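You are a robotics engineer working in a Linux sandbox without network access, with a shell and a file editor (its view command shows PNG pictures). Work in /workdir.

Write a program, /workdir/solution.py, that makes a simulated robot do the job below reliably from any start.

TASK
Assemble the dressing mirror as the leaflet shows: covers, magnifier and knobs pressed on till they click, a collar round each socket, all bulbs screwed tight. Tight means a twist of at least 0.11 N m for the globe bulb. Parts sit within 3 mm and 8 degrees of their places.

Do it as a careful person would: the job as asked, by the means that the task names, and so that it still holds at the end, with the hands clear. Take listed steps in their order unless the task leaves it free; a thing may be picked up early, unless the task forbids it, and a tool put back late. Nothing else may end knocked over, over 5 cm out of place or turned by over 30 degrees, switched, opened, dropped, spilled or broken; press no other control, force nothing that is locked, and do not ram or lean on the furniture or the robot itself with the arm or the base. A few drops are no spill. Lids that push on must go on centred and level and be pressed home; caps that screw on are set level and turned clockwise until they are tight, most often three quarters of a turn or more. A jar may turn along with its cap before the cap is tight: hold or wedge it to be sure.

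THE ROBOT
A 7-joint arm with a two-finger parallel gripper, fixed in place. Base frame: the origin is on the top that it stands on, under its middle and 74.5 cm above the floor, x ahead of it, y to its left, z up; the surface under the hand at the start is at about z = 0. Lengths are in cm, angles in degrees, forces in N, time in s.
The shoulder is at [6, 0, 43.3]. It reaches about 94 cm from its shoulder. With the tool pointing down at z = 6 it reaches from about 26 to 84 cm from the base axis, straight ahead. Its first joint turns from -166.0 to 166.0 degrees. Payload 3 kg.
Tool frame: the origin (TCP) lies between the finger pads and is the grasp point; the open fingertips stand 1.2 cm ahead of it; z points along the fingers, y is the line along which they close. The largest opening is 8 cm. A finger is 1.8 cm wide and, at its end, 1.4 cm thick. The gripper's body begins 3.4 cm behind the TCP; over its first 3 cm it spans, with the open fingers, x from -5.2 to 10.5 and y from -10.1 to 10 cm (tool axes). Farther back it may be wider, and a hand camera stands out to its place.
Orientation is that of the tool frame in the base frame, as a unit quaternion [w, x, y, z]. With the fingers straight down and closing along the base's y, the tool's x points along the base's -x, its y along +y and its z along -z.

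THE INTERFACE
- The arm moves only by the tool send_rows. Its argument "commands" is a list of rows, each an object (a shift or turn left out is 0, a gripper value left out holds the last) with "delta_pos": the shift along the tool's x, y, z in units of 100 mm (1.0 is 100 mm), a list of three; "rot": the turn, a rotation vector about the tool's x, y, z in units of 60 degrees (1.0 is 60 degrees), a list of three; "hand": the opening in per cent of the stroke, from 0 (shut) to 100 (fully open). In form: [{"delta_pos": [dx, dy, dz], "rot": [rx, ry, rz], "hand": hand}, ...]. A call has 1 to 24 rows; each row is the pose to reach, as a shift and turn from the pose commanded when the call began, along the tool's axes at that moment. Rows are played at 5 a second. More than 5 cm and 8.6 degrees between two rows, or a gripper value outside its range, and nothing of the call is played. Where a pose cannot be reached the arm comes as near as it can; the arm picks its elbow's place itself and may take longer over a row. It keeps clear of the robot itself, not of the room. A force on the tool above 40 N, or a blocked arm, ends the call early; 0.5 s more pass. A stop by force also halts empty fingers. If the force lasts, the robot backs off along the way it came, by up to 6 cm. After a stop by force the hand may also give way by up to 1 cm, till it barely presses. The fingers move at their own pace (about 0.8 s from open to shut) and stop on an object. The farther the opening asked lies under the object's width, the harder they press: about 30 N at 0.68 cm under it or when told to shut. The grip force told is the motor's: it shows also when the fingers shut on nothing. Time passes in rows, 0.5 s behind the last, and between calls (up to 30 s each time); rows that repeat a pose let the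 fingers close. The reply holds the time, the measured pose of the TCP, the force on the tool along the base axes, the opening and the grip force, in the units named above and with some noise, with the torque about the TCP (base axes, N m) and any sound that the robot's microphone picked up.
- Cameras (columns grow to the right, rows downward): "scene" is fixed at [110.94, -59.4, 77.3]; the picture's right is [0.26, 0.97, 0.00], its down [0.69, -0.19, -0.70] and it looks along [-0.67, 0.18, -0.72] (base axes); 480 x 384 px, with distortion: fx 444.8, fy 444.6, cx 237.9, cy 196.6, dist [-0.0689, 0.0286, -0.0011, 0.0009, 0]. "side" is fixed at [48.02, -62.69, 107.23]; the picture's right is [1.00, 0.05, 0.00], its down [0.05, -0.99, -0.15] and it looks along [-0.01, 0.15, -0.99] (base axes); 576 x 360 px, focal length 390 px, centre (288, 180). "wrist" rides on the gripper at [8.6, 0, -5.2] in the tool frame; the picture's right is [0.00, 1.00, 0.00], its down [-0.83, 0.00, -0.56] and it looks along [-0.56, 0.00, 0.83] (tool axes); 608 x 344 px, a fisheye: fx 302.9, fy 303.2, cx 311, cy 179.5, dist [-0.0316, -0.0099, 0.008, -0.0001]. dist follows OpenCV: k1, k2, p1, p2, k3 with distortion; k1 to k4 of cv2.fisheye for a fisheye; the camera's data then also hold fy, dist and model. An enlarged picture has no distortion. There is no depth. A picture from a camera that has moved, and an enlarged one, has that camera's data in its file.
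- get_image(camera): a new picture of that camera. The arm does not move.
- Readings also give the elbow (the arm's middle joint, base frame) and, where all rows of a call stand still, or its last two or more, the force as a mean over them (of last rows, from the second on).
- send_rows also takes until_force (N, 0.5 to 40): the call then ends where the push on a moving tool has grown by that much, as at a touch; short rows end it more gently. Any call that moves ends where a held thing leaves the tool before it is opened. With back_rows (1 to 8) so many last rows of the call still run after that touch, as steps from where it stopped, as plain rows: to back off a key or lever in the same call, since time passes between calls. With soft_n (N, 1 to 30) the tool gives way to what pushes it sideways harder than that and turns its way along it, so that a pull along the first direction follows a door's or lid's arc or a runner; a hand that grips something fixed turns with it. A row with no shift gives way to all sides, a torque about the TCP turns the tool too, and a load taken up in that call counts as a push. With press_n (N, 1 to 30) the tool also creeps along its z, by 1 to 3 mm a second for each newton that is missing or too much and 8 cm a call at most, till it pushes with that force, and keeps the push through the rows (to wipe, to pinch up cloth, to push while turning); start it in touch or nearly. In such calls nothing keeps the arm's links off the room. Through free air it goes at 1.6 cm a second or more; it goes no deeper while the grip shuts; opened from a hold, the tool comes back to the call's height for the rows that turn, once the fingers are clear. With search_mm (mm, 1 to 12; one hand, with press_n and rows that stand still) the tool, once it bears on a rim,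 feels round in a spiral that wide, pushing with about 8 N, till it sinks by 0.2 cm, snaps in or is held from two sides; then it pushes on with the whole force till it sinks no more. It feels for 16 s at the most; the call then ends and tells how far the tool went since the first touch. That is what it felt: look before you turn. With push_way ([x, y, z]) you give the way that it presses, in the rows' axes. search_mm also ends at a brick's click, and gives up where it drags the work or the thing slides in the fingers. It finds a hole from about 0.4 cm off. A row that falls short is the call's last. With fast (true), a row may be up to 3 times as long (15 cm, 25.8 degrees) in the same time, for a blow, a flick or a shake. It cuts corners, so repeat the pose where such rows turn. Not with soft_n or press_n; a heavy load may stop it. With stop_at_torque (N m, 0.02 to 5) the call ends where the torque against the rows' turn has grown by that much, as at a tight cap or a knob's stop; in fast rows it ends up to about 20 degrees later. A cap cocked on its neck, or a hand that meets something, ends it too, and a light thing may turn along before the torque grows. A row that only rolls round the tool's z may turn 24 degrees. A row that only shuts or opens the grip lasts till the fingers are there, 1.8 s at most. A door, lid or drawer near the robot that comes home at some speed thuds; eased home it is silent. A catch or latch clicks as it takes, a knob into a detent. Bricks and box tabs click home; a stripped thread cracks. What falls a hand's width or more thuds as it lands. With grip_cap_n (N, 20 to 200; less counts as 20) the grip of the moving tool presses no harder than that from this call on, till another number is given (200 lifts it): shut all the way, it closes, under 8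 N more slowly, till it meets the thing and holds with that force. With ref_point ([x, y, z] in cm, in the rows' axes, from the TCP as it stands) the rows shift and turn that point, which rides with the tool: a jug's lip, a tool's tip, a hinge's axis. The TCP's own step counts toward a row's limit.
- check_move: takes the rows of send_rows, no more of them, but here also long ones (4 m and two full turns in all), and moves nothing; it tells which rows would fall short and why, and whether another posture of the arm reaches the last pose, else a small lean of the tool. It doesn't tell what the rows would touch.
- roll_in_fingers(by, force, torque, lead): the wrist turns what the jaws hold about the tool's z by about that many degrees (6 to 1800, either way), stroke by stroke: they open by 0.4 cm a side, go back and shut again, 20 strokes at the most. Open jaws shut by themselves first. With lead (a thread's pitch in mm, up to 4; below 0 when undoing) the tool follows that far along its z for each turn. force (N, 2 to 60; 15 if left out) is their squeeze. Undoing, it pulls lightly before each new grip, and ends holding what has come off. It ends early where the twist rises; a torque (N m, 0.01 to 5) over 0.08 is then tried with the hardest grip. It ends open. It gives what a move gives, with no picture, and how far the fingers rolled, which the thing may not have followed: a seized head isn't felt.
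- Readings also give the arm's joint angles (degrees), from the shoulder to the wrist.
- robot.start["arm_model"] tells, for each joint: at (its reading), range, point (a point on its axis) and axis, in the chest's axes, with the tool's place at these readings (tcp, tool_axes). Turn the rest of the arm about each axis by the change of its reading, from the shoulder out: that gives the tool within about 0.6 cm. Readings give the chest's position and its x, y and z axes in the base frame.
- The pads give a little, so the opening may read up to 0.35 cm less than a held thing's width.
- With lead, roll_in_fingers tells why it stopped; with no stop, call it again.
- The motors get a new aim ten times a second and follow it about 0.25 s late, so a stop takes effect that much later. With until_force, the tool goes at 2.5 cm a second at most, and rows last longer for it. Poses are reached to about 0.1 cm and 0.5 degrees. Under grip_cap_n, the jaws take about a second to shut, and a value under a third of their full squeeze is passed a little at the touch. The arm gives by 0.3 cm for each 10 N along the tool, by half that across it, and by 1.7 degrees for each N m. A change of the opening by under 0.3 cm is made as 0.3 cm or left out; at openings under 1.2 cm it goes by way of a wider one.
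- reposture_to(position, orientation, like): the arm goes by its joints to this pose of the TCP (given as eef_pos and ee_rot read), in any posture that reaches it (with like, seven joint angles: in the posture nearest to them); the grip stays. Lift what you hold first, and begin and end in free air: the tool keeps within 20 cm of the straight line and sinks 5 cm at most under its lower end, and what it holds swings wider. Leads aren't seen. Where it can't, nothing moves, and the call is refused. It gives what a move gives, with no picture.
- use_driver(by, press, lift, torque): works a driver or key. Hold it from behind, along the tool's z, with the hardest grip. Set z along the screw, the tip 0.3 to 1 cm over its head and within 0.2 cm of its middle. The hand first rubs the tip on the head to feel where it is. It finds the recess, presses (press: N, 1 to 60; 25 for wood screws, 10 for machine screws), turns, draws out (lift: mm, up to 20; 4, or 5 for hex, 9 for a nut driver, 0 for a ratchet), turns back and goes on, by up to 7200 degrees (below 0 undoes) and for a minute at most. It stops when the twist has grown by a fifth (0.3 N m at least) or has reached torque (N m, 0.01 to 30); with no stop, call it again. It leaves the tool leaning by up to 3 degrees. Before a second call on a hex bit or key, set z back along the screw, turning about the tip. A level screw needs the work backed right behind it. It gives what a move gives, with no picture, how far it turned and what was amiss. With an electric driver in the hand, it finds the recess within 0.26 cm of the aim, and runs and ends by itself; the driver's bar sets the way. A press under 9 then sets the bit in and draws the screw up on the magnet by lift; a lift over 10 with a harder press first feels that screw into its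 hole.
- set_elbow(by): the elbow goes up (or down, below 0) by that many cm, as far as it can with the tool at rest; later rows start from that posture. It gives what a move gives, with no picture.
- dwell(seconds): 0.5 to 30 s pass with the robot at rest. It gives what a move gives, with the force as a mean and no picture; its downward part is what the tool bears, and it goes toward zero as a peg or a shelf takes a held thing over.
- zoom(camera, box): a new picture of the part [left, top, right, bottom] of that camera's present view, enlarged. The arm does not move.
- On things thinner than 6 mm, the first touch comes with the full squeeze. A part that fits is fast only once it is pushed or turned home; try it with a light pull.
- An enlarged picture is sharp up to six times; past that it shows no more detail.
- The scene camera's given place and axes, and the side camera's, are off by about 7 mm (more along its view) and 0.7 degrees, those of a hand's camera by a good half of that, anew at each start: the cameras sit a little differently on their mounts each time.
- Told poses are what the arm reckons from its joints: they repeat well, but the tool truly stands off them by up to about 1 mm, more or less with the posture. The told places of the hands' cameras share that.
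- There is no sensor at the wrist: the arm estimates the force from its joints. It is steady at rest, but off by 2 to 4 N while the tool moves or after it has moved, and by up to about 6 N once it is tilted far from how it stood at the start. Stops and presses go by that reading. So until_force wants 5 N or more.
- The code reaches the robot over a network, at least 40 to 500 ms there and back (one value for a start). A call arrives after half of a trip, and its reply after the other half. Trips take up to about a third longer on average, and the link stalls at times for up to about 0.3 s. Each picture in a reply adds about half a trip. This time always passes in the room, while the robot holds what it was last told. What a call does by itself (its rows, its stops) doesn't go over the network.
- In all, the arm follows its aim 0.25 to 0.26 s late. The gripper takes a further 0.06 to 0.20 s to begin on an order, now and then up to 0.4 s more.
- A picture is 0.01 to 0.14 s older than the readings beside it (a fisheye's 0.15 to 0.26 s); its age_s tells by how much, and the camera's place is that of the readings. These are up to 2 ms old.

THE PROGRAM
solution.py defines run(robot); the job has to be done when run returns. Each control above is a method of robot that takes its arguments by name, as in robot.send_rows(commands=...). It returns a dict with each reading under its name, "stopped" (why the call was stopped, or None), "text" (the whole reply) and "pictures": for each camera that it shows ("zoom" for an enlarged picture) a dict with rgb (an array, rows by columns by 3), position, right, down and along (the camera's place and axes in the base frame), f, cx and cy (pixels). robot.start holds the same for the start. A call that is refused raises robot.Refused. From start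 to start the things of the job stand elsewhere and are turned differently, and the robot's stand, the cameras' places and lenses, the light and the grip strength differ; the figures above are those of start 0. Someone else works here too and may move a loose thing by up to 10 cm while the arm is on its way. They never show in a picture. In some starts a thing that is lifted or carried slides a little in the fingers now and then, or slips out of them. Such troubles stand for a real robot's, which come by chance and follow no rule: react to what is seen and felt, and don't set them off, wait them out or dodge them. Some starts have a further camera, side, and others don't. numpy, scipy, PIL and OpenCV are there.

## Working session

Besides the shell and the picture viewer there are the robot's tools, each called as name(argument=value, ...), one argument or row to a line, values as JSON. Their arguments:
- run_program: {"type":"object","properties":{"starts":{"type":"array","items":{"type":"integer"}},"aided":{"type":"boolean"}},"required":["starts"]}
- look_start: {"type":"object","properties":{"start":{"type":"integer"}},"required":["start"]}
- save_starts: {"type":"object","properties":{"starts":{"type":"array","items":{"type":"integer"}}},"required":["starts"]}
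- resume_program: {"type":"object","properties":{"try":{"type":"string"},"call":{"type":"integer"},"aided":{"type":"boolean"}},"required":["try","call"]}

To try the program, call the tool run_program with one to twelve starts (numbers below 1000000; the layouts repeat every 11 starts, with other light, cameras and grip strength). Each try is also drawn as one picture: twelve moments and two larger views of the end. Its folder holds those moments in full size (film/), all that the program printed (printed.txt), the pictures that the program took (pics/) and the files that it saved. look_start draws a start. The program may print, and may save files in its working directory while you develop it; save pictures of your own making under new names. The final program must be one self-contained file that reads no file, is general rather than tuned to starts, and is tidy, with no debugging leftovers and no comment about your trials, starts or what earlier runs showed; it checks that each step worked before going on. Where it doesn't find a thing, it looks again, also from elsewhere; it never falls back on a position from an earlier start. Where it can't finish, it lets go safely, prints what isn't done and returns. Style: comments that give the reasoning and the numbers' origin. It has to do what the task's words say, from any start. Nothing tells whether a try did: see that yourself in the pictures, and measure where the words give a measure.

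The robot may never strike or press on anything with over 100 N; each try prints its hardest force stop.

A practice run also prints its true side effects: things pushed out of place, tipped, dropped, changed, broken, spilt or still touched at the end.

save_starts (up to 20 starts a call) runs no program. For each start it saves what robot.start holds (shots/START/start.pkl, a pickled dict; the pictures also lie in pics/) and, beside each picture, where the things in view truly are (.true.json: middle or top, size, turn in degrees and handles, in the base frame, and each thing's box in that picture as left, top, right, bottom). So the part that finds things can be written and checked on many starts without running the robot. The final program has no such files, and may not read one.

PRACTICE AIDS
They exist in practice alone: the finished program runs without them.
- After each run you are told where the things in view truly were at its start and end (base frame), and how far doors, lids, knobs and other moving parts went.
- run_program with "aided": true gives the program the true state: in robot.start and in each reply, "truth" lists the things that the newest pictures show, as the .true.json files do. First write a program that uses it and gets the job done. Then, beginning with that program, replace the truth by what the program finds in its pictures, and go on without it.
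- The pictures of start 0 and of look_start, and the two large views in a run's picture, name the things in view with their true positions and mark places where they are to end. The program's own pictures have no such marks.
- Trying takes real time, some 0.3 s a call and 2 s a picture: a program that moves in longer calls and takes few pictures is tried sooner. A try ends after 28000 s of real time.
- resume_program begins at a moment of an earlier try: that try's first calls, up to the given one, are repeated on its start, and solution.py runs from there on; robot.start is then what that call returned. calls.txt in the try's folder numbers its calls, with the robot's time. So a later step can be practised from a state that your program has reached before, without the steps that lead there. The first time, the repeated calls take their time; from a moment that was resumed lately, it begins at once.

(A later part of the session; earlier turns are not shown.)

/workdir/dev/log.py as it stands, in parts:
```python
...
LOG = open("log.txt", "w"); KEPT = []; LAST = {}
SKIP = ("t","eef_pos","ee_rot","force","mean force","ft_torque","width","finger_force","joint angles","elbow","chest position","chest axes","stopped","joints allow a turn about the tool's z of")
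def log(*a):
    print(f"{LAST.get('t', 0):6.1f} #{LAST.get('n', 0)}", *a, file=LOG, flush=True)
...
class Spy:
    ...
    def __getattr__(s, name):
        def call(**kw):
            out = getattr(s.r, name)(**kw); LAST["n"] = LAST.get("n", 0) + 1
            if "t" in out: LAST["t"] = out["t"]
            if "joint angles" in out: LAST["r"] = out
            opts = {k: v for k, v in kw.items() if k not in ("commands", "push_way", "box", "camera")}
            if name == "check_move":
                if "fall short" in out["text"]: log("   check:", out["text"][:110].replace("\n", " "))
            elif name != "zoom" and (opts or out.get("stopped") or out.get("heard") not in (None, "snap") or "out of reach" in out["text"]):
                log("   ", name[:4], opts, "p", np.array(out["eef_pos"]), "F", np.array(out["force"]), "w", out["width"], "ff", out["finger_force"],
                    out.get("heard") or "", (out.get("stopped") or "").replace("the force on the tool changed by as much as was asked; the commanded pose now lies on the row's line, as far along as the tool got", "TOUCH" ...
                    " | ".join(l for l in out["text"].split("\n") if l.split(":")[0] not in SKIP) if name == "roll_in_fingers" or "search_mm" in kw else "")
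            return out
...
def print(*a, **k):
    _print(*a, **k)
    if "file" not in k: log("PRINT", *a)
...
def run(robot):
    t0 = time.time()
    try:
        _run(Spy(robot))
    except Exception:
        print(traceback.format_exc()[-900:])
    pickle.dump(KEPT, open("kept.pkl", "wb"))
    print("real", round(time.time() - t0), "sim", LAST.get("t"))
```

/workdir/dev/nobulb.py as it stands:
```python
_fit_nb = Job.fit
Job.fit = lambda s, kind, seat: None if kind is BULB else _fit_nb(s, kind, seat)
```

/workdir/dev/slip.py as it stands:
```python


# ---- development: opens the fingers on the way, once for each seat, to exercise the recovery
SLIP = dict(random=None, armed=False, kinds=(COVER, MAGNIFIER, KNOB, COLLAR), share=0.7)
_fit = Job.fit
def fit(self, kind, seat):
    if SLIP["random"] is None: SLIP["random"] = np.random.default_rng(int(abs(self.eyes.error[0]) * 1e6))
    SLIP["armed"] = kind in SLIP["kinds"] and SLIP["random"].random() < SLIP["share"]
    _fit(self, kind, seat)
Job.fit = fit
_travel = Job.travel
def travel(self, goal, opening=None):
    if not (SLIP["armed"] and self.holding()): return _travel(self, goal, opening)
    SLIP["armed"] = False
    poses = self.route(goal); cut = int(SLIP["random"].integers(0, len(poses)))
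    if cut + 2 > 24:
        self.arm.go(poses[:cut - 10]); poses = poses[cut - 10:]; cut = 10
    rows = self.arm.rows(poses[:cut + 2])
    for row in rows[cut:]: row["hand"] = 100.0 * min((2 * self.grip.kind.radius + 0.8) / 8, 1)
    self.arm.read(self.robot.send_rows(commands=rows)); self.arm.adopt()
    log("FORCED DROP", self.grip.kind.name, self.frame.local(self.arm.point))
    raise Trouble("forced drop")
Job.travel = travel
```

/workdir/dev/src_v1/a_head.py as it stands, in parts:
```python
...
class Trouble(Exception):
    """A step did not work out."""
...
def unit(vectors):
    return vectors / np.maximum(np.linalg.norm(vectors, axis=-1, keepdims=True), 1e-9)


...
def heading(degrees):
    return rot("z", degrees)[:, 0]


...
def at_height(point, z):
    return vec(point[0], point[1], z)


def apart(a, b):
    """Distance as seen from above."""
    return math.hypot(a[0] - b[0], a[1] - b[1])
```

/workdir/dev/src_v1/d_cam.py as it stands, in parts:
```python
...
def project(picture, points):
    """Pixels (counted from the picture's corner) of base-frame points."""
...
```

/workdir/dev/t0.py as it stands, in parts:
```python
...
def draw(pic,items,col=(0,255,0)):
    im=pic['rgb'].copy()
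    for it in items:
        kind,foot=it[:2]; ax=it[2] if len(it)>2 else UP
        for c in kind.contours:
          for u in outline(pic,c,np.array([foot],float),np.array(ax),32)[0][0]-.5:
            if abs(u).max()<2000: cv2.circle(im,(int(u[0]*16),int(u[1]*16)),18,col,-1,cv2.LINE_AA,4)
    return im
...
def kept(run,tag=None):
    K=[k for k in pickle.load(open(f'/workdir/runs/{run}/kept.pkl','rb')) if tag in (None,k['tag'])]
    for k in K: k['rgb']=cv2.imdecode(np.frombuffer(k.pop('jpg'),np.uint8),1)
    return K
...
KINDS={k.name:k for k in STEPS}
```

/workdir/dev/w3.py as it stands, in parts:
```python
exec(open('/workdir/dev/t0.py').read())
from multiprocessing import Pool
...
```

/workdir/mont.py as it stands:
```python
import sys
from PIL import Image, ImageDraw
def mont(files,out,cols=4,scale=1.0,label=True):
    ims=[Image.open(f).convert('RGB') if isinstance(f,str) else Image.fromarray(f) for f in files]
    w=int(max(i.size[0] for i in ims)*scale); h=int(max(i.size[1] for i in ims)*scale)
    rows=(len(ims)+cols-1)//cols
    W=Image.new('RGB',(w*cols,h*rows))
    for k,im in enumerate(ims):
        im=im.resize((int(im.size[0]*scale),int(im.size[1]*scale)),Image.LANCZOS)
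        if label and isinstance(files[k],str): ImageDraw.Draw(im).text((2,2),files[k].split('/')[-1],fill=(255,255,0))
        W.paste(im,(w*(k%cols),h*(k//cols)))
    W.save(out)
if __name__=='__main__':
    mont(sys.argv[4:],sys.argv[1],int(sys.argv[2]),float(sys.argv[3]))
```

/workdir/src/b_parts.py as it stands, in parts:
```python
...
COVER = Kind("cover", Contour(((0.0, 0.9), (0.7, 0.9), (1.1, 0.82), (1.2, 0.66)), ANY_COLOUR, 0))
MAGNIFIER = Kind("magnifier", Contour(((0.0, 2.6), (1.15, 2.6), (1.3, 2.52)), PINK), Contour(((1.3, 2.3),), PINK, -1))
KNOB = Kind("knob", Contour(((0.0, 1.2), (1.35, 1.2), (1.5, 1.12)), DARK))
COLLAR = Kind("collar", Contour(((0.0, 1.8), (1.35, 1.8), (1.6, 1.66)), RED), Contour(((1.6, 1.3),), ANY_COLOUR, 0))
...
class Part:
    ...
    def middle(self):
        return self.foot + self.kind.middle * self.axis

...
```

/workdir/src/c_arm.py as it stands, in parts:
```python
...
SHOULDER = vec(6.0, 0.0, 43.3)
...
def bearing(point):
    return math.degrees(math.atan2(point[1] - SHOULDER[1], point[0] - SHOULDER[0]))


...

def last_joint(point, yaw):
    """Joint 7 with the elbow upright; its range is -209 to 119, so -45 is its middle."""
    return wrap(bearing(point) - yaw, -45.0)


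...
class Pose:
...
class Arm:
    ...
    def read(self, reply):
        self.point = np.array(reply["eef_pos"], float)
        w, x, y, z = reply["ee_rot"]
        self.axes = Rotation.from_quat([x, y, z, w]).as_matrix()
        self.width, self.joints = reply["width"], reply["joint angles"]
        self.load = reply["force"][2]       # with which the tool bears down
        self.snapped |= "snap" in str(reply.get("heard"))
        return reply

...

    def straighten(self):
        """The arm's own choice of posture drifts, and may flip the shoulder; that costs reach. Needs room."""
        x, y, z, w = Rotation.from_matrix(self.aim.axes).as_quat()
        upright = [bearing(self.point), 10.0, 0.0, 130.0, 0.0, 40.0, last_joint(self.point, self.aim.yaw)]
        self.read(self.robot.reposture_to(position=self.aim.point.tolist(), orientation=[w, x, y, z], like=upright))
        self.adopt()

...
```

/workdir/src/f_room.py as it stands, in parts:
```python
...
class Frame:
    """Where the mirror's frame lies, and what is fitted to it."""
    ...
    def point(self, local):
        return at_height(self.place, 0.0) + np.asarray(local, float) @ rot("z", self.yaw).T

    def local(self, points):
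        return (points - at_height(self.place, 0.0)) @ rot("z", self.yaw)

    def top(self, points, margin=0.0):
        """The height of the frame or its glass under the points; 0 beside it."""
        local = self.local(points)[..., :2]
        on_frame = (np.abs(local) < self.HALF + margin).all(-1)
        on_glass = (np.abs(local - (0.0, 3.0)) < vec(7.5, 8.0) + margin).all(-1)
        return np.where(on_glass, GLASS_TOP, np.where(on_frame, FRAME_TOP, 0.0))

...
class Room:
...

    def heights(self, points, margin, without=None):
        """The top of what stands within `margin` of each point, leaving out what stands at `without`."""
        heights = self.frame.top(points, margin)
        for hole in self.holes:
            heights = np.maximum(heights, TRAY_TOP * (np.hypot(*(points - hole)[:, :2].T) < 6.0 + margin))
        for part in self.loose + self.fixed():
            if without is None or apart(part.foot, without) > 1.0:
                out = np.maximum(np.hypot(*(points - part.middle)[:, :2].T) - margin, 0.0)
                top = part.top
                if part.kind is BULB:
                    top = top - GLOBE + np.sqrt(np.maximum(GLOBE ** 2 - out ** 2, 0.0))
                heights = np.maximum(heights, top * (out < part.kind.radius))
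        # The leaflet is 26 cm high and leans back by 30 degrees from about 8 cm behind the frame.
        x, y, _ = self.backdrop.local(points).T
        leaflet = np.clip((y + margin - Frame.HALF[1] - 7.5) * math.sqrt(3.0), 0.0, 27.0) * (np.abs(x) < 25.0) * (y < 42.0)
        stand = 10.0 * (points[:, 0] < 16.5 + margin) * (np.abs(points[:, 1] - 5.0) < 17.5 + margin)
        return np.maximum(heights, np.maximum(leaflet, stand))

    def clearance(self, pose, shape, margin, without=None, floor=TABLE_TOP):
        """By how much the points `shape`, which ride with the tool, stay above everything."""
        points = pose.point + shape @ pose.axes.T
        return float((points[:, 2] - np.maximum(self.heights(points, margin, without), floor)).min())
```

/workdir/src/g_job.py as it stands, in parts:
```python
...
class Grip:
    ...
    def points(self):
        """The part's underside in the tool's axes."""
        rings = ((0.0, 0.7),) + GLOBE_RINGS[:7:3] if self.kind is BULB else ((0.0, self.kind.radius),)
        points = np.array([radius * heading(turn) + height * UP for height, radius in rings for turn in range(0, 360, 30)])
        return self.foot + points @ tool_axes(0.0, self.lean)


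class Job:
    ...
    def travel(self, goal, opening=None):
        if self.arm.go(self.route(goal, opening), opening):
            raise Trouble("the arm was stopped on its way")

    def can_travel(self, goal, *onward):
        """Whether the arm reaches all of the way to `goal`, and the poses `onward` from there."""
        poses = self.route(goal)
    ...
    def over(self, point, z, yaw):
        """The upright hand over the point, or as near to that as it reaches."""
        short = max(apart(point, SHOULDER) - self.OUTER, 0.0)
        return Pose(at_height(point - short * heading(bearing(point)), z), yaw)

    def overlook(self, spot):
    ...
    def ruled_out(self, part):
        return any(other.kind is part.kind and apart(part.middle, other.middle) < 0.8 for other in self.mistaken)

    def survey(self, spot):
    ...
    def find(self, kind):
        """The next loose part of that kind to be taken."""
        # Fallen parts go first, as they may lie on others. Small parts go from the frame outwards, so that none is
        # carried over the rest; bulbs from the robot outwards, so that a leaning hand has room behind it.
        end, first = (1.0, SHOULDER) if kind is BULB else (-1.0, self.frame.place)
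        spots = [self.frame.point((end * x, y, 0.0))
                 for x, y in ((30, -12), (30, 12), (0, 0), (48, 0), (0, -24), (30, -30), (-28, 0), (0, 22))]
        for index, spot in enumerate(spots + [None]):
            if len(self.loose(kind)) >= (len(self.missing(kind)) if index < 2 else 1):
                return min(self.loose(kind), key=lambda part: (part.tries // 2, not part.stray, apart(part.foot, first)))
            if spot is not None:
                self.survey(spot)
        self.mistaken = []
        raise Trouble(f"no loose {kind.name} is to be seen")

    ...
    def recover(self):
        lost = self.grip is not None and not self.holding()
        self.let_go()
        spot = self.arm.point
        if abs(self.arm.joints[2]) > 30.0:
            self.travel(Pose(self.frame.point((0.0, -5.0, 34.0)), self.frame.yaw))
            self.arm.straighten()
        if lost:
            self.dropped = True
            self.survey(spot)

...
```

```bash
cd /workdir && grep -vE "adjust|search|set_" runs/019_start0/log.txt | cut -c1-200; grep "set_" runs/019_start0/log.txt | head -3 | cut -c1-250
```

```text
  35.1 #18 start r 47 b -55 J [-48.  26.  -5. 140.   9.  14. -62.] elbow out/left/up [21.23  1.75 24.68] wall -16.4 off [ 0.03 -0.01 -0.02]
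  41.7 #20 at 28,0 r 69 b -34 J [-30.  35.  -5.  94.   4.  51. -36.] elbow out/left/up [25.    1.15 21.01] wall -13.0 off [-0.    0.   -0.01]
  42.9 #21    raised r 69 b -34 J [-30.  35.  -5.  94.   4.  51. -36.] elbow out/left/up [25.    1.16 21.01] wall -13.0 off [-0.01  0.   -0.02]
  42.9 #21 t: 42.9
eef_pos: [63.13, -38.46, 25.98]
ee_rot: [0.0, 0.0, 1.0, -0.002]
force: [-0.4, 1.0, 1.3]
ft_torque: [-0.08, -0.11, 0.08]
width: 8.01
finger_force: 0.0
joint angles: [-29.5, 35.4, -5.2, 93.6, 3.7, 51.1, -36.1]
elbow: [27.38, -13.0, 64.31]
out of reach, approached as far as the arm can: row 1
c
  48.8 #23 at -28,0 r 39 b -88 J [-62. -10. -28. 158.  -9.  30. -82.] elbow out/left/up [ 3.43 -2.6  32.4 ] wall -3.5 off [ 0.   -0.01  0.  ]
  50.0 #24    raised r 39 b -88 J [-62. -10. -28. 158.  -9.  30. -82.] elbow out/left/up [ 3.43 -2.6  32.4 ] wall -3.5 off [ 0.   -0.02  0.  ]
  53.9 #26 at -7,6 r 39 b -56 J [-46.  -8. -10. 157.  -3.  30. -54.] elbow out/left/up [ 4.05 -0.82 32.4 ] wall -3.8 off [-0.03  0.02 -0.01]
  55.1 #27    raised r 39 b -56 J [-46.  -8. -10. 157.  -3.  30. -54.] elbow out/left/up [ 4.05 -0.82 32.4 ] wall -3.8 off [-0.04  0.01 -0.01]
  59.1 #29 at -30,-5 r 44 b -91 J [-60.  -1. -31. 150.  -1.  32. -90.] elbow out/left/up [ 7.61 -0.46 31.81] wall -7.6 off [-0.01 -0.02  0.02]
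  60.4 #30    raised r 44 b -91 J [-60.  -1. -31. 150.  -1.  32. -90.] elbow out/left/up [ 7.61 -0.46 31.81] wall -7.6 off [-0.01 -0.02  0.02]
  65.8 #32 at -28,12 r 27 b -87 J [-138.  -62.   70.  174.   67.   64. -131.] elbow out/left/up [-10.98  25.41  17.3 ] wall 12.1 off [0.04 0.   0.03]
  67.1 #33    raised r 27 b -87 J [-138.  -62.   70.  174.   67.   64. -131.] elbow out/left/up [-10.98  25.41  17.3 ] wall 12.1 off [0.04 0.   0.03]
  71.7 #35 at 0,-5 r 52 b -56 J [-158.  -58.   97.  127.   67.   66.  -99.] elbow out/left/up [13.87 25.   15.8 ] wall 2.4 off [0.01 0.02 0.  ]
  73.4 #36    raised r 52 b -56 J [-164.  -38.  106.  129.   49.   51.  -90.] elbow out/left/up [13.9  17.89 23.49] wall -1.6 off [-0.01 -0.01  0.  ]
  73.4 #37    check: would fall short: row 4, 5, 6, 7, 8, 9, 10, 11, 12, 13, 14, 15, 16, 17, 18 (row 4: joint 1 at its end (1 is at
  73.4 #38    check: would fall short: row 5, 6, 7, 8, 9, 10, 11, 12 (row 5: joint 1 at its end (1 is at the shoulder); short by 1.
  73.4 #39    check: would fall short: row 4, 5, 6, 7, 8, 9, 10, 11, 12, 13, 14, 15, 16, 17 (row 4: joint 1 at its end (1 is at the
  73.4 #40    check: would fall short: row 5, 6, 7, 8, 9, 10, 11, 12, 13, 14, 15, 16, 17, 18 (row 5: joint 1 at its end (1 is at th
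  73.4 #41    check: would fall short: row 5, 6, 7, 8, 9 (row 5: joint 1 at its end (1 is at the shoulder); short by 3.6 cm and 13.
  73.4 #42    check: would fall short: row 4, 5, 6, 7, 8, 9, 10, 11, 12, 13, 14, 15, 16, 17, 18 (row 4: joint 1 at its end (1 is at
  73.4 #43    check: would fall short: row 4, 5, 6, 7, 8, 9, 10, 11, 12, 13, 14, 15, 16, 17, 18 (row 4: joint 1 at its end (1 is at
  73.4 #44    check: would fall short: row 5, 6, 7, 8, 9, 10, 11, 12, 13, 14 (row 5: joint 1 at its end (1 is at the shoulder); sho
  73.4 #45    check: would fall short: row 6, 7, 8, 9, 10, 11, 12, 13 (row 6: joint 1 at its end (1 is at the shoulder); short by 0
  73.4 #46    check: would fall short: row 5, 6, 7, 8, 9, 10, 11 (row 5: joint 1 at its end (1 is at the shoulder); short by 3.7 cm
  73.4 #47    check: would fall short: row 5, 6, 7, 8, 9, 10, 11, 12, 13, 14 (row 5: joint 1 at its end (1 is at the shoulder); sho
  73.4 #48    check: would fall short: row 2, 3, 4, 5, 6, 7, 8, 9, 10 (row 2: joint 1 at its end (1 is at the shoulder); short by 1
  73.4 #49    check: would fall short: row 6, 7, 8, 9 (row 6: joint 1 at its end (1 is at the shoulder); short by 2.3 cm and 4.0 de
  73.4 #50    check: would fall short: row 3, 4, 5, 6, 7, 8, 9, 10 (row 3: joint 1 at its end (1 is at the shoulder); short by 5.0 
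  73.4 #51    check: would fall short: row 3, 4, 5, 6, 7, 8, 9 (row 3: joint 1 at its end (1 is at the shoulder); short by 3.5 cm a
  86.4 #53 at -48,-5 r 34 b -92 J [-158.  -55.   79.  161.   67.   60.   -2.] elbow out/left/up [-2.41 26.14 19.5 ] wall 1.7 off [ 0.05 -0.03 -0.01]
  88.7 #54    raised r 34 b -92 J [-121.  -20.   34.  167.   21.   32.   28.] elbow out/left/up [-1.38  6.05 32.09] wall 1.2 off [-0.03  0.01 -0.03]
  94.8 #56 at 28,-5 r 72 b -37 J [-71.  52.  46.  82. -40.  63. -17.] elbow out/left/up [ 26.89 -10.72  15.19] wall -24.8 off [-0.01 -0.    0.01]
  96.9 #57    raised r 72 b -37 J [-42.  41.   6.  84.  -4.  55. -35.] elbow out/left/up [26.82 -1.23 18.57] wall -17.2 off [0.02 0.01 0.05]
 101.1 #59 at 0,12 r 39 b -42 J [-46.  -7.   4. 157.   1.  30. -43.] elbow out/left/up [ 4.2   0.31 32.4 ] wall -2.6 off [ 0.   -0.04 -0.02]
 102.4 #60    raised r 39 b -42 J [-46.  -7.   4. 157.   1.  30. -43.] elbow out/left/up [ 4.2   0.31 32.4 ] wall -2.6 off [ 0.01 -0.04 -0.01]
 106.8 #62 at -30,-5 r 44 b -91 J [-66.  -1. -25. 149.  -1.  32. -91.] elbow out/left/up [ 7.62 -0.36 31.8 ] wall -7.6 off [-0.02 -0.01  0.03]
 108.1 #63    raised r 44 b -91 J [-66.  -1. -25. 149.  -1.  32. -91.] elbow out/left/up [ 7.62 -0.36 31.8 ] wall -7.6 off [-0.01 -0.01  0.03]
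 114.3 #65 at 28,20 r 60 b -18 J [-23.  22.   5. 116.  -3.  42. -16.] elbow out/left/up [19.34 -1.03 26.3 ] wall -6.9 off [0.01 0.02 0.02]
 115.6 #66    raised r 60 b -18 J [-23.  22.   5. 116.  -3.  42. -16.] elbow out/left/up [19.34 -1.02 26.3 ] wall -6.9 off [0.01 0.01 0.03]
 121.3 #68 at -20,8 r 32 b -73 J [-60. -21. -17. 170. -12.  31. -66.] elbow out/left/up [-3.4  -3.26 32.28] wall 2.3 off [-0.   -0.01  0.02]
 122.5 #69    raised r 32 b -73 J [-60. -21. -17. 170. -12.  31. -66.] elbow out/left/up [-3.4  -3.27 32.28] wall 2.3 off [-0.01 -0.02  0.02]
 124.3 #70 PRINT Not fitted: 2 x cover, 1 x magnifier, 2 x knob, 6 x collar, 6 x bulb
 124.3 #70 PRINT real 89 sim 124.3
  42.9 #21     set_ {'by': 15} p [ 63.13 -38.46  25.98] F [-0.4  1.   1.3] w 8.01 ff 0.0   SHORT 
  50.0 #24     set_ {'by': 15} p [  7.15 -38.58  26.  ] F [-1.1  0.5  0. ] w 8.01 ff 0.0   SHORT 
  55.1 #27     set_ {'by': 15} p [ 28.09 -32.51  25.98] F [-0.4  1.7  1.4] w 8.01 ff 0.1   SHORT 
```

```bash
cd /workdir && python3 - <<'E'
def sub(p,old,new):
    s=open(p).read(); assert s.count(old)==1,(p,old,s.count(old)); open(p,'w').write(s.replace(old,new))
sub('src/c_arm.py','''def last_joint(point, yaw):''','''def inner_reach(z):
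    """The least radius for the upright hand at that height. Nearer in, the elbow swings out, and a wall is close by.

    By the arm's model the wrist stands 8.8 cm inside the TCP and 20.5 cm over it, and 24 cm or more from the shoulder.
    """
    return 8.8 + math.sqrt(max(24.0 ** 2 - (z + 20.5 - SHOULDER[2]) ** 2, 0.0))


def last_joint(point, yaw):''')
sub('src/c_arm.py','''        self.width, self.joints = reply["width"], reply["joint angles"]
''','''        self.width, self.joints, self.elbow = reply["width"], reply["joint angles"], np.array(reply["elbow"], float)
''')
sub('src/c_arm.py','''    def straighten(self):
        """The arm's own choice of posture drifts, and may flip the shoulder; that costs reach. Needs room."""
''','''    def keep_elbow_up(self):
        if abs((self.elbow - SHOULDER) @ heading(bearing(self.point) + 90.0)) > 8.0:
            self.read(self.robot.set_elbow(by=20))

    def straighten(self):
        """The arm's own choice of posture may wind up the shoulder, which costs reach. Needs room round the hand."""
''')
sub('src/g_job.py','''            raise Trouble("the arm was stopped on its way")
''','''            raise Trouble("the arm was stopped on its way")
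        if abs(goal.lean) < 10.0:
            self.arm.keep_elbow_up()
''')
sub('src/g_job.py','''        short = max(apart(point, SHOULDER) - self.OUTER, 0.0)
        return Pose(at_height(point - short * heading(bearing(point)), z), yaw)
''','''        radius = np.clip(apart(point, SHOULDER), inner_reach(z), self.OUTER)
        return Pose(at_height(SHOULDER + radius * heading(bearing(point)), z), yaw)
''')
sub('src/g_job.py','''        if abs(self.arm.joints[2]) > 30.0:
            self.travel(Pose(self.frame.point((0.0, -5.0, 34.0)), self.frame.yaw))
''','''        if abs(self.arm.joints[2]) > 45.0:
            self.travel(self.over(self.frame.point((0.0, -5.0, 0.0)), 34.0, self.frame.yaw))
''')
sub('src/g_job.py','''((30, -12), (30, 12), (0, 0), (48, 0), (0, -24), (30, -30), (-28, 0), (0, 22))]''','''((30, -10), (30, 10), (0, -6), (48, -4), (0, 8), (-28, -4))]''')
sub('src/g_job.py','''        return any(other.kind is part.kind and apart(part.middle, other.middle) < 0.8 for other in self.mistaken)
''','''        """The leaflet shows pictures of the parts, and a closer look may already have disproved this one."""
        return (self.room.furniture(part.middle[None], 0.0)[0] > 0.0
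                or any(other.kind is part.kind and apart(part.middle, other.middle) < 0.8 for other in self.mistaken))
''')
sub('src/f_room.py','''    def heights(self, points, margin, without=None):
        """The top of what stands within `margin` of each point, leaving out what stands at `without`."""
        heights = self.frame.top(points, margin)
''','''    def furniture(self, points, margin):
        """The height of the robot's stand, or of the leaflet, which leans back by 30 degrees from 8 cm behind the frame."""
        x, y, _ = self.backdrop.local(points).T
        leaflet = np.clip((y + margin - Frame.HALF[1] - 7.5) * math.sqrt(3.0), 0.0, 27.0) * (np.abs(x) < 25.0) * (y < 42.0)
        stand = 10.0 * (points[:, 0] < 16.5 + margin) * (np.abs(points[:, 1] - 5.0) < 17.5 + margin)
        return np.maximum(leaflet, stand)

    def heights(self, points, margin, without=None):
        """The top of what stands within `margin` of each point, leaving out what stands at `without`."""
        heights = np.maximum(self.frame.top(points, margin), self.furniture(points, margin))
''')
s=open('src/f_room.py').read()
old=s[s.index("        # The leaflet is 26 cm high"):s.index("    def clearance(")]
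open('src/f_room.py','w').write(s.replace(old,"        return heights\n\n"))
sub('dev/slip.py','kinds=(COVER, MAGNIFIER, KNOB, COLLAR), share=0.7','kinds=(COLLAR,), share=1.0')
sub('dev/log.py','''            if "joint angles" in out: LAST["r"] = out
''','''            if "joint angles" in out: LAST["r"] = out; LAST.setdefault("elbows", []).append(out["elbow"])
''')
sub('dev/log.py','''    print("real", round(time.time() - t0), "sim", LAST.get("t"))''','''    log("elbow y max", np.max(LAST["elbows"], 0), "min", np.min(LAST["elbows"], 0))
    print("real", round(time.time() - t0))''')
E
./build.sh dev/log.py dev/slip.py dev/nobulb.py
```

```text
1408 solution.py
```

run_program(
  starts=[0,3,6,9,4,7],
  aided=true,
)

```text
start 0: the program ran to its end; ended at 818 s after 427 calls; force stops 0; side effects: none; picture: runs/020_start0/film.png
truly, at the start (base frame, cm): dressing mirror frame middle [43.2, -38.5, 2.3], turned 0.0 degrees; socket collar middle [8.5, -36.3, 1.6], turned 0.0 degrees; socket collar middle [16.0, -36.3, 1.6], turned 0.0 degrees; socket collar middle [23.5, -36.3, 1.6], turned 0.0 degrees; socket collar middle [8.5, -29.7, 1.6], turned 0.0 degrees; socket collar middle [16.0, -29.7, 1.6], turned 0.0 degrees; socket collar middle [23.5, -29.7, 1.6], turned 0.0 degrees; globe bulb middle [65.5, -45.9, 4.5], turned -13.0 degrees; globe bulb middle [75.2, -48.0, 4.5], turned -13.0 degrees; globe bulb middle [67.2, -38.1, 4.5], turned -13.0 degrees; globe bulb middle [77.0, -40.2, 4.5], turned -13.0 degrees; globe bulb middle [68.9, -30.3, 4.5], turned -13.0 degrees; globe bulb middle [78.7, -32.4, 4.5], turned -13.0 degrees; dimmer knob middle [7.0, -42.7, 1.6], turned 0.0 degrees; dimmer knob middle [12.5, -42.7, 1.6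], turned 0.0 degrees; screw cover middle [9.0, -48.0, 1.4], turned 0.0 degrees
truly, at the end (base frame, cm): dressing mirror frame middle [43.2, -38.5, 2.3], turned 0.0 degrees; socket collar middle [28.8, -46.1, 2.4], turned 74.0 degrees; socket collar middle [53.7, -38.6, 3.6], turned -178.0 degrees; socket collar middle [33.9, -42.0, 3.6], turned 1.0 degrees; socket collar middle [14.9, -32.5, 1.6], turned -2.0 degrees; socket collar middle [53.7, -30.7, 3.6], turned 0.0 degrees; socket collar middle [53.8, -46.3, 3.6], turned 0.0 degrees; globe bulb middle [65.5, -45.9, 4.5], turned -13.0 degrees; globe bulb middle [75.2, -48.0, 4.5], turned -13.0 degrees; globe bulb middle [67.2, -38.1, 4.5], turned -13.0 degrees; globe bulb middle [77.0, -40.2, 4.5], turned -13.0 degrees; globe bulb middle [68.9, -30.3, 4.5], turned -13.0 degrees; globe bulb middle [78.7, -32.4, 4.5], turned -13.0 degrees; dimmer knob middle [49.1, -47.1, 3.6], turned 0.0 degrees; dimmer knob middle [37.5, -47.1, 3.6], turned 0.0 degrees; screw cover middle [48.2, -29.9, 3.8], turned -1.0 degrees
Trying again: forced drop.
Trying again: the fingers cannot get at the collar.
Trying again: the fingers cannot get at the collar.
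Trying again: forced drop.
Trying again: forced drop.
Trying again: forced drop.
Trying again: the fingers cannot get at the collar.
Trying again: the fingers cannot get at the collar.
Trying again: there is no room for the fingers at the collar's place.
Trying again: the collar is not where it was seen.
Trying again: there is no room for the fingers at the collar's place.
Trying again: there is no room for the fingers at the collar's place.
Trying again: the fingers cannot get at the collar.
Stopped: a collar could not be fitted.
Not fitted: 3 x collar, 6 x bulb
real 868

start 3: the program ran to its end; ended at 817 s after 534 calls; force stops 0; side effects: none; picture: runs/020_start3/film.png
truly, at the start (base frame, cm): dressing mirror frame middle [51.0, 18.9, 2.3], turned 48.0 degrees; socket collar middle [31.0, -11.4, 1.6], turned 43.0 degrees; socket collar middle [36.5, -6.3, 1.6], turned 43.0 degrees; socket collar middle [42.0, -1.2, 1.6], turned 43.0 degrees; socket collar middle [26.5, -6.6, 1.6], turned 43.0 degrees; socket collar middle [32.0, -1.5, 1.6], turned 43.0 degrees; socket collar middle [37.5, 3.6, 1.6], turned 43.0 degrees; globe bulb middle [75.3, 24.3, 4.5], turned 47.0 degrees; globe bulb middle [82.1, 31.7, 4.5], turned 47.0 degrees; globe bulb middle [69.4, 29.8, 4.5], turned 47.0 degrees; globe bulb middle [76.2, 37.1, 4.5], turned 47.0 degrees; globe bulb middle [63.5, 35.2, 4.5], turned 47.0 degrees; globe bulb middle [70.3, 42.5, 4.5], turned 47.0 degrees; dimmer knob middle [34.3, -17.2, 1.6], turned 43.0 degrees; dimmer knob middle [38.3, -13.4, 1.6], turned 43.0 degrees; screw cover middle [39.3, -19.7, 1.4], turned 43.0 degrees
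truly, at the end (base frame, cm): dressing mirror frame middle [51.0, 18.7, 2.3], turned 48.0 degrees; socket collar middle [49.9, 5.7, 3.6], turned 42.0 degrees; socket collar middle [52.1, 31.6, 3.6], turned 42.0 degrees; socket collar middle [63.8, 21.4, 3.6], turned 43.0 degrees; socket collar middle [26.5, -6.6, 1.6], turned -67.0 degrees; socket collar middle [57.9, 26.5, 3.6], turned -48.0 degrees; socket collar middle [60.7, 18.5, 4.5], turned 41.0 degrees; globe bulb middle [75.3, 24.3, 4.5], turned 47.0 degrees; globe bulb middle [82.1, 31.7, 4.5], turned 47.0 degrees; globe bulb middle [69.4, 29.8, 4.5], turned 47.0 degrees; globe bulb middle [76.2, 37.1, 4.5], turned 47.0 degrees; globe bulb middle [63.5, 35.2, 4.5], turned 47.0 degrees; globe bulb middle [70.3, 42.5, 4.5], turned 47.0 degrees; dimmer knob middle [61.3, 17.3, 3.6], turned 43.0 degrees; dimmer knob middle [53.6, 8.7, 3.6], turned 42.0 degrees; screw cover middle [47.9, 28.2, 3.8], turned 38.0 degrees
Trying again: forced drop.
Trying again: the fingers cannot get at the collar.
Trying again: the fingers cannot get at the collar.
Trying again: forced drop.
Trying again: the fingers cannot get at the collar.
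Trying again: the fingers cannot get at the collar.
Trying again: forced drop.
Trying again: the fingers cannot get at the collar.
Trying again: the fingers cannot get at the collar.
Trying again: the fingers were stopped short of the collar.
Trying again: the fingers were stopped short of the collar.
Trying again: forced drop.
Trying again: the fingers cannot get at the collar.
Trying again: the fingers cannot get at the collar.
Trying again: the fingers were stopped short of the collar.
Trying again: the arm was stopped on its way.
Trying again: forced drop.
Trying again: the collar has to be stood up first.
Trying again: the fingers were stopped short of the collar.
Trying again: the arm was stopped on its way.
Stopped: a collar could not be fitted.
Not fitted: 2 x collar, 6 x bulb
real 946

start 6: the program ran to its end; ended at 656 s after 456 calls; force stops 0; side effects: none; picture: runs/020_start6/film.png
truly, at the start (base frame, cm): dressing mirror frame middle [44.6, -33.3, 2.3], turned 6.0 degrees; socket collar middle [8.5, -31.3, 1.6], turned 0.0 degrees; socket collar middle [16.0, -31.3, 1.6], turned 0.0 degrees; socket collar middle [23.5, -31.3, 1.6], turned 0.0 degrees; socket collar middle [8.5, -24.7, 1.6], turned 0.0 degrees; socket collar middle [16.0, -24.7, 1.6], turned 0.0 degrees; socket collar middle [23.5, -24.7, 1.6], turned 0.0 degrees; globe bulb middle [71.8, -43.7, 4.5], turned 12.0 degrees; globe bulb middle [81.6, -41.7, 4.5], turned 12.0 degrees; globe bulb middle [70.2, -35.8, 4.5], turned 12.0 degrees; globe bulb middle [80.0, -33.9, 4.5], turned 12.0 degrees; globe bulb middle [68.6, -28.0, 4.5], turned 12.0 degrees; globe bulb middle [78.4, -26.0, 4.5], turned 12.0 degrees; dimmer knob middle [7.0, -37.7,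 1.6], turned 0.0 degrees; dimmer knob middle [12.5, -37.7, 1.6], turned 0.0 degrees; screw cover middle [9.0, -43.0, 1.4], turned 0.0 degrees
truly, at the end (base frame, cm): dressing mirror frame middle [44.6, -33.4, 2.3], turned 6.0 degrees; socket collar middle [34.1, -34.4, 3.6], turned -1.0 degrees; socket collar middle [54.3, -24.5, 3.6], turned 0.0 degrees; socket collar middle [55.9, -40.1, 3.6], turned -6.0 degrees; socket collar middle [33.5, -26.7, 3.6], turned 15.0 degrees; socket collar middle [34.9, -42.2, 3.6], turned -141.0 degrees; socket collar middle [55.1, -32.3, 3.6], turned -6.0 degrees; globe bulb middle [71.8, -43.7, 4.5], turned 12.0 degrees; globe bulb middle [81.6, -41.7, 4.5], turned 12.0 degrees; globe bulb middle [70.2, -35.8, 4.5], turned 12.0 degrees; globe bulb middle [80.0, -33.9, 4.5], turned 12.0 degrees; globe bulb middle [68.6, -28.0, 4.5], turned 12.0 degrees; globe bulb middle [78.4, -26.0, 4.5], turned 12.0 degrees; dimmer knob middle [51.2, -41.4, 3.6], turned 0.0 degrees; dimmer knob middle [39.7, -42.5, 3.6], turned -1.0 degrees; screw cover middle [48.8, -24.3, 3.8], turned -1.0 degrees
Trying again: the magnifier is not where it was seen.
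Trying again: forced drop.
Trying again: forced drop.
Trying again: forced drop.
Trying again: forced drop.
Trying again: the collar has to be stood up first.
Trying again: forced drop.
Trying again: forced drop.
Not fitted: 6 x bulb
real 784

start 9: the program ran to its end; ended at 616 s after 423 calls; force stops 0; side effects: none; picture: runs/020_start9/film.png
truly, at the start (base frame, cm): dressing mirror frame middle [43.8, -31.1, 2.3], turned 4.0 degrees; socket collar middle [8.5, -31.3, 1.6], turned 0.0 degrees; socket collar middle [16.0, -31.3, 1.6], turned 0.0 degrees; socket collar middle [23.5, -31.3, 1.6], turned 0.0 degrees; socket collar middle [8.5, -24.7, 1.6], turned 0.0 degrees; socket collar middle [16.0, -24.7, 1.6], turned 0.0 degrees; socket collar middle [23.5, -24.7, 1.6], turned 0.0 degrees; globe bulb middle [68.2, -45.8, 4.5], turned -3.0 degrees; globe bulb middle [78.2, -46.4, 4.5], turned -3.0 degrees; globe bulb middle [68.7, -37.8, 4.5], turned -3.0 degrees; globe bulb middle [78.6, -38.4, 4.5], turned -3.0 degrees; globe bulb middle [69.1, -29.8, 4.5], turned -3.0 degrees; globe bulb middle [79.1, -30.5, 4.5], turned -3.0 degrees; dimmer knob middle [7.0, -37.7, 1.6], turned 0.0 degrees; dimmer knob middle [12.5, -37.7, 1.6], turned 0.0 degrees; screw cover middle [9.0, -43.0, 1.4], turned 0.0 degrees
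truly, at the end (base frame, cm): dressing mirror frame middle [43.8, -31.1, 2.3], turned 4.0 degrees; socket collar middle [33.3, -31.9, 3.6], turned 0.0 degrees; socket collar middle [53.7, -22.6, 3.6], turned 0.0 degrees; socket collar middle [54.9, -38.1, 3.6], turned 0.0 degrees; socket collar middle [32.9, -24.0, 3.6], turned -171.0 degrees; socket collar middle [33.8, -39.6, 3.6], turned 0.0 degrees; socket collar middle [54.2, -30.4, 3.6], turned 0.0 degrees; globe bulb middle [68.2, -45.8, 4.5], turned -3.0 degrees; globe bulb middle [78.2, -46.4, 4.5], turned -3.0 degrees; globe bulb middle [68.7, -37.8, 4.5], turned -3.0 degrees; globe bulb middle [78.6, -38.4, 4.5], turned -3.0 degrees; globe bulb middle [69.1, -29.8, 4.5], turned -3.0 degrees; globe bulb middle [79.1, -30.5, 4.5], turned -3.0 degrees; dimmer knob middle [50.2, -39.2, 3.6], turned 0.0 degrees; dimmer knob middle [38.6, -40.1, 3.6], turned 0.0 degrees; screw cover middle [48.2, -22.1, 3.8], turned -2.0 degrees
Trying again: forced drop.
Trying again: forced drop.
Trying again: forced drop.
Trying again: forced drop.
Trying again: forced drop.
Trying again: forced drop.
Not fitted: 6 x bulb
real 726

start 4: the program ran to its end; ended at 906 s after 541 calls; force stops 0; side effects: none; picture: runs/020_start4/film.png
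truly, at the start (base frame, cm): dressing mirror frame middle [34.4, 43.8, 2.3], turned 89.0 degrees; socket collar middle [31.3, 8.5, 1.6], turned 90.0 degrees; socket collar middle [31.3, 16.0, 1.6], turned 90.0 degrees; socket collar middle [31.3, 23.5, 1.6], turned 90.0 degrees; socket collar middle [24.7, 8.5, 1.6], turned 90.0 degrees; socket collar middle [24.7, 16.0, 1.6], turned 90.0 degrees; socket collar middle [24.7, 23.5, 1.6], turned 90.0 degrees; globe bulb middle [44.0, 64.2, 4.5], turned 83.0 degrees; globe bulb middle [45.3, 74.1, 4.5], turned 83.0 degrees; globe bulb middle [36.1, 65.2, 4.5], turned 83.0 degrees; globe bulb middle [37.3, 75.1, 4.5], turned 83.0 degrees; globe bulb middle [28.1, 66.2, 4.5], turned 83.0 degrees; globe bulb middle [29.4, 76.1, 4.5], turned 83.0 degrees; dimmer knob middle [37.7, 7.0, 1.6], turned 90.0 degrees; dimmer knob middle [37.7, 12.5, 1.6], turned 90.0 degrees; screw cover middle [43.0, 9.0, 1.4], turned 90.0 degrees
truly, at the end (base frame, cm): dressing mirror frame middle [34.3, 43.6, 2.3], turned 89.0 degrees; socket collar middle [41.9, 33.0, 3.6], turned 90.0 degrees; socket collar middle [34.5, 54.1, 3.6], turned 91.0 degrees; socket collar middle [39.9, 47.0, 4.0], turned 42.0 degrees; socket collar middle [34.1, 33.1, 3.6], turned 69.0 degrees; socket collar middle [26.8, 54.3, 3.6], turned 78.0 degrees; socket collar middle [42.3, 54.0, 3.6], turned 0.0 degrees; globe bulb middle [44.0, 64.2, 4.5], turned 83.0 degrees; globe bulb middle [45.3, 74.1, 4.5], turned 83.0 degrees; globe bulb middle [36.1, 65.2, 4.5], turned 83.0 degrees; globe bulb middle [37.3, 75.1, 4.5], turned 83.0 degrees; globe bulb middle [28.1, 66.2, 4.5], turned 83.0 degrees; globe bulb middle [29.4, 76.1, 4.5], turned 83.0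 degrees; dimmer knob middle [43.0, 49.2, 3.6], turned 90.0 degrees; dimmer knob middle [42.8, 37.6, 3.6], turned 90.0 degrees; screw cover middle [25.8, 48.8, 3.8], turned 90.0 degrees
Trying again: forced drop.
Trying again: the fingers cannot get at the collar.
Trying again: the fingers cannot get at the collar.
Trying again: forced drop.
Trying again: forced drop.
Trying again: forced drop.
Trying again: the fingers cannot get at the collar.
Trying again: the fingers cannot get at the collar.
Trying again: the fingers cannot get at the collar.
Trying again: the fingers cannot get at the collar.
Trying again: forced drop.
Trying again: the collar is not where it was seen.
Trying again: the fingers cannot get at the collar.
Trying again: the fingers cannot get at the collar.
Trying again: the fingers cannot get at the collar.
Trying again: the fingers cannot get at the collar.
Trying again: the fingers cannot get at the collar.
Trying again: the fingers cannot get at the collar.
Trying again: the fingers cannot get at the collar.
Trying again: the fingers cannot get at the collar.
Stopped: a collar could not be fitted.
Not fitted: 1 x collar, 6 x bulb
real 1014

start 7: the program ran to its end; ended at 881 s after 519 calls; force stops 0; side effects: none; picture: runs/020_start7/film.png
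truly, at the start (base frame, cm): dressing mirror frame middle [39.9, -39.6, 2.3], turned -8.0 degrees; socket collar middle [3.5, -36.3, 1.6], turned 0.0 degrees; socket collar middle [11.0, -36.3, 1.6], turned 0.0 degrees; socket collar middle [18.5, -36.3, 1.6], turned 0.0 degrees; socket collar middle [3.5, -29.7, 1.6], turned 0.0 degrees; socket collar middle [11.0, -29.7, 1.6], turned 0.0 degrees; socket collar middle [18.5, -29.7, 1.6], turned 0.0 degrees; globe bulb middle [66.2, -50.8, 4.5], turned 4.0 degrees; globe bulb middle [76.1, -50.0, 4.5], turned 4.0 degrees; globe bulb middle [65.6, -42.8, 4.5], turned 4.0 degrees; globe bulb middle [75.5, -42.1, 4.5], turned 4.0 degrees; globe bulb middle [65.0, -34.8, 4.5], turned 4.0 degrees; globe bulb middle [74.9, -34.1, 4.5], turned 4.0 degrees; dimmer knob middle [2.0, -42.7, 1.6], turned 0.0 degrees; dimmer knob middle [7.5, -42.7, 1.6], turned 0.0 degrees; screw cover middle [4.0, -48.0, 1.4], turned 0.0 degrees
truly, at the end (base frame, cm): dressing mirror frame middle [39.7, -39.6, 2.3], turned -9.0 degrees; socket collar middle [28.2, -45.8, 3.6], turned 1.0 degrees; socket collar middle [56.8, -29.9, 0.8], turned -68.0 degrees; socket collar middle [48.9, -48.9, 3.6], turned 1.0 degrees; socket collar middle [29.3, -38.0, 3.6], turned -110.0 degrees; socket collar middle [51.3, -33.4, 3.6], turned 0.0 degrees; socket collar middle [50.0, -41.1, 3.6], turned 5.0 degrees; globe bulb middle [66.2, -50.8, 4.5], turned 4.0 degrees; globe bulb middle [76.1, -50.0, 4.5], turned 4.0 degrees; globe bulb middle [65.6, -42.8, 4.5], turned 4.0 degrees; globe bulb middle [75.5, -42.1, 4.5], turned 4.0 degrees; globe bulb middle [65.0, -34.8, 4.5], turned 4.0 degrees; globe bulb middle [74.9, -34.1, 4.5], turned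 4.0 degrees; dimmer knob middle [44.1, -48.9, 3.6], turned 2.0 degrees; dimmer knob middle [32.6, -47.2, 3.6], turned 0.0 degrees; screw cover middle [45.9, -31.8, 3.8], turned 2.0 degrees
Trying again: forced drop.
Trying again: forced drop.
Trying again: forced drop.
Trying again: the fingers cannot get at the collar.
Trying again: the fingers cannot get at the collar.
Trying again: forced drop.
Trying again: forced drop.
Trying again: the collar has to be stood up first.
Trying again: the fingers cannot get at the collar.
Trying again: the fingers cannot get at the collar.
Trying again: forced drop.
Trying again: the fingers cannot get at the collar.
Trying again: the fingers cannot get at the collar.
Trying again: the fingers cannot get at the collar.
Trying again: the fingers cannot get at the collar.
Trying again: the fingers cannot get at the collar.
Stopped: a collar could not be fitted.
Not fitted: 1 x collar, 6 x bulb
real 1007
```

```bash
cd /workdir && cat > dev/x2.py <<'E'
exec(open('/workdir/dev/t0.py').read())
out=[]
for run in sys.argv[1:]:
    K=kept(run,'measure'); last=[]
    for i in range(0,len(K)-1):
        k=K[i]
        if K[i+1]['t']!=k['t']: continue
        kind=KINDS[k['kind']]; c=Part(kind,k['foot'],k['fit'],k['axis'])
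        if any(np.linalg.norm(c.middle-l)<.3 for l in last): continue
        last.append(c.middle)
        p=K[i]; u=project(p,c.middle); im=draw(p,[(kind.silhouette,c.foot,c.axis)])
        n=int(p['f']/np.linalg.norm(c.middle-p['position'])*9)
        im=cv2.resize(cv2.getRectSubPix(im,(n,n),u.tolist()),(150,150),interpolation=cv2.INTER_AREA)
        cv2.putText(im,f"{run[9:]} t{k['t']:.0f} {c.fit:.2f} {c.tilt:.0f} z{c.middle[2]:.1f}",(2,12),0,.36,(255,255,0))
        out.append(im)
mont(out,'pics/x2.png',10,1.0)
E
python3 dev/x2.py 020_start{0,3,4,6,7,9}; grep -h "elbow y" runs/020*/log.txt
```

```text
 818.1 #427 elbow y max [35.    9.91 75.9 ] min [ -4.69 -27.4   53.21]
 817.4 #534 elbow y max [33.11 21.   76.01] min [ -0.09 -16.98  55.89]
 905.5 #541 elbow y max [32.59 28.2  75.99] min [-5.09 -4.3  54.4 ]
 656.5 #456 elbow y max [32.1   0.6  75.91] min [-17.1  -27.41  43.4 ]
 880.7 #519 elbow y max [34.99  0.92 75.91] min [ -1.98 -27.8   54.38]
 616.2 #423 elbow y max [32.09  1.4  75.9 ] min [  1.89 -27.39  56.59]
```

View /workdir/pics/x2.png

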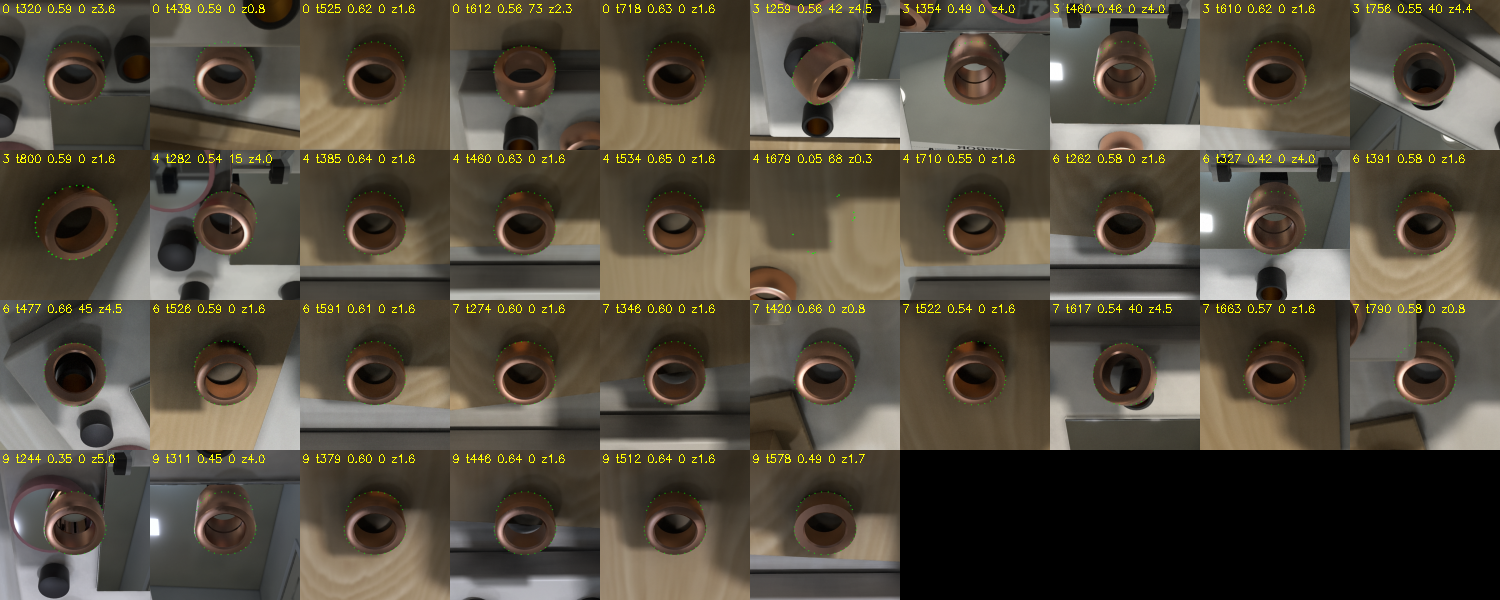

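```bash
cd /workdir && cat > dev/x3.py <<'E'
exec(open('/workdir/dev/t0.py').read())
def shading(pictures, part):
    views = [(unit(p["position"] - part.middle) @ (end * part.axis), end, p) for p in pictures for end in (1, -1)]
    c, end, picture = max(views, key=lambda v: v[0])
    u, v = np.linalg.svd(part.axis[None])[2][1:]
    turns = np.radians(np.arange(0, 360, 10))[:, None, None]
    ring = part.middle + end * 0.78 * part.axis + np.linspace(1.42, 1.68, 5)[:, None] * (np.cos(turns) * u + np.sin(turns) * v)
    logs = np.log(cv2.remap(picture["rgb"], (project(picture, ring) - 0.5).astype(np.float32), None, cv2.INTER_LINEAR).mean(-1) + 5.0)
    return c,end,np.percentile(np.ptp(logs,axis=1),[25,50,75]),np.subtract(*np.percentile(logs,[90,10])),picture
out=[]
for run in sys.argv[1:]:
    K=kept(run,'measure'); last=[]
    for i in range(0,len(K)-1):
        k=K[i]
        if K[i+1]['t']!=k['t'] or k['kind']!='collar' or k['fit']<.3: continue
        c=Part(COLLAR,k['foot'],k['fit'],k['axis'])
        if any(np.linalg.norm(c.middle-l)<.3 for l in last): continue
        last.append(c.middle)
        cs,end,a,b,p=shading(K[i:i+2],c); u=project(p,c.middle)
        n=int(p['f']/np.linalg.norm(c.middle-p['position'])*4.6)
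        im=cv2.resize(cv2.getRectSubPix(p['rgb'],(n,n),u.tolist()),(150,150),interpolation=cv2.INTER_AREA)
        cv2.putText(im,f"{run[9:]} t{k['t']:.0f} e{end} {a[1]:.2f} {b:.2f}",(2,12),0,.4,(255,255,0))
        out.append((a[1],im))
mont([im for _,im in sorted(out,key=lambda o:o[0])],'pics/x3.png',10,1.0)
E
python3 dev/x3.py 020_start{0,3,4,6,7,9}; grep -B7 "stopped short" runs/020_start3/log.txt | grep -E "PLAN|examine|until|PRINT" | cut -c1-200; grep -B3 "stopped on its way" runs/020_start3/log.txt | cut -c1-220
```

```text
 525.3 #355 PLAN collar r 21.5 lean 0 turn 0 tilt 0
 530.7 #359 PLAN collar r 21.5 lean 0 turn 90 tilt 0
 539.0 #361     send {'until_force': 7.0} p [26.51 -6.64  4.42] F [-0.7 -0.2  2.1] w 4.8 ff 0.1   SHORT 
 539.0 #361 PRINT Trying again: the fingers were stopped short of the collar.
 552.1 #370 PLAN collar r 21.5 lean 0 turn 90 tilt 0
 557.5 #375 PLAN collar r 21.5 lean 0 turn 0 tilt 0
 564.6 #377     send {'until_force': 7.0} p [26.48 -6.61  4.43] F [-0.7  0.7  1.5] w 4.8 ff 0.1   SHORT 
 564.6 #377 PRINT Trying again: the fingers were stopped short of the collar.
 676.8 #452 PLAN collar r 21.5 lean 0 turn 0 tilt 0
 682.3 #455 PLAN collar r 21.5 lean 0 turn -90 tilt 0
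 690.4 #457     send {'until_force': 7.0} p [26.48 -6.7   4.4 ] F [-0.9  0.2 -0.1] w 4.8 ff 0.1   SHORT 
 690.4 #457 PRINT Trying again: the fingers were stopped short of the collar.
 782.0 #516     send {'until_force': 7.0} p [26.59 -6.65  2.28] F [-0.6 -1.   0.8] w 3.45 ff 39.5  stopped in row 16: TOUCH  
 788.8 #522 PLAN collar r 21.5 lean 0 turn 0 tilt 0
 800.4 #528 examine collar [26.39 -6.6   0.78] fit 0.59 tilt 0 moved [-0.07  0.05 -0.02]
 800.4 #529 PLAN collar r 21.4 lean 0 turn 0 tilt 0
 812.1 #531     send {'until_force': 7.0} p [26.43 -6.63  4.54] F [-1.2  0.6  1.2] w 4.77 ff 0.0   SHORT 
 812.1 #531 PRINT Trying again: the fingers were stopped short of the collar.
 690.4 #457     send {'until_force': 7.0} p [26.48 -6.7   4.4 ] F [-0.9  0.2 -0.1] w 4.8 ff 0.1   SHORT 
 690.4 #457 PRINT Trying again: the fingers were stopped short of the collar.
 694.9 #459     send {} p [45.82 -2.78 19.4 ] F [-0.6  0.2 -0.4] w 4.8 ff 0.1   SHORT 
 694.9 #459 PRINT Trying again: the arm was stopped on its way.
--
 812.1 #531     send {'until_force': 7.0} p [26.43 -6.63  4.54] F [-1.2  0.6  1.2] w 4.77 ff 0.0   SHORT 
 812.1 #531 PRINT Trying again: the fingers were stopped short of the collar.
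 816.6 #533     send {} p [45.4  -3.42 18.95] F [0.3 0.7 1.3] w 4.77 ff 0.0   SHORT 
 816.6 #533 PRINT Trying again: the arm was stopped on its way.
```

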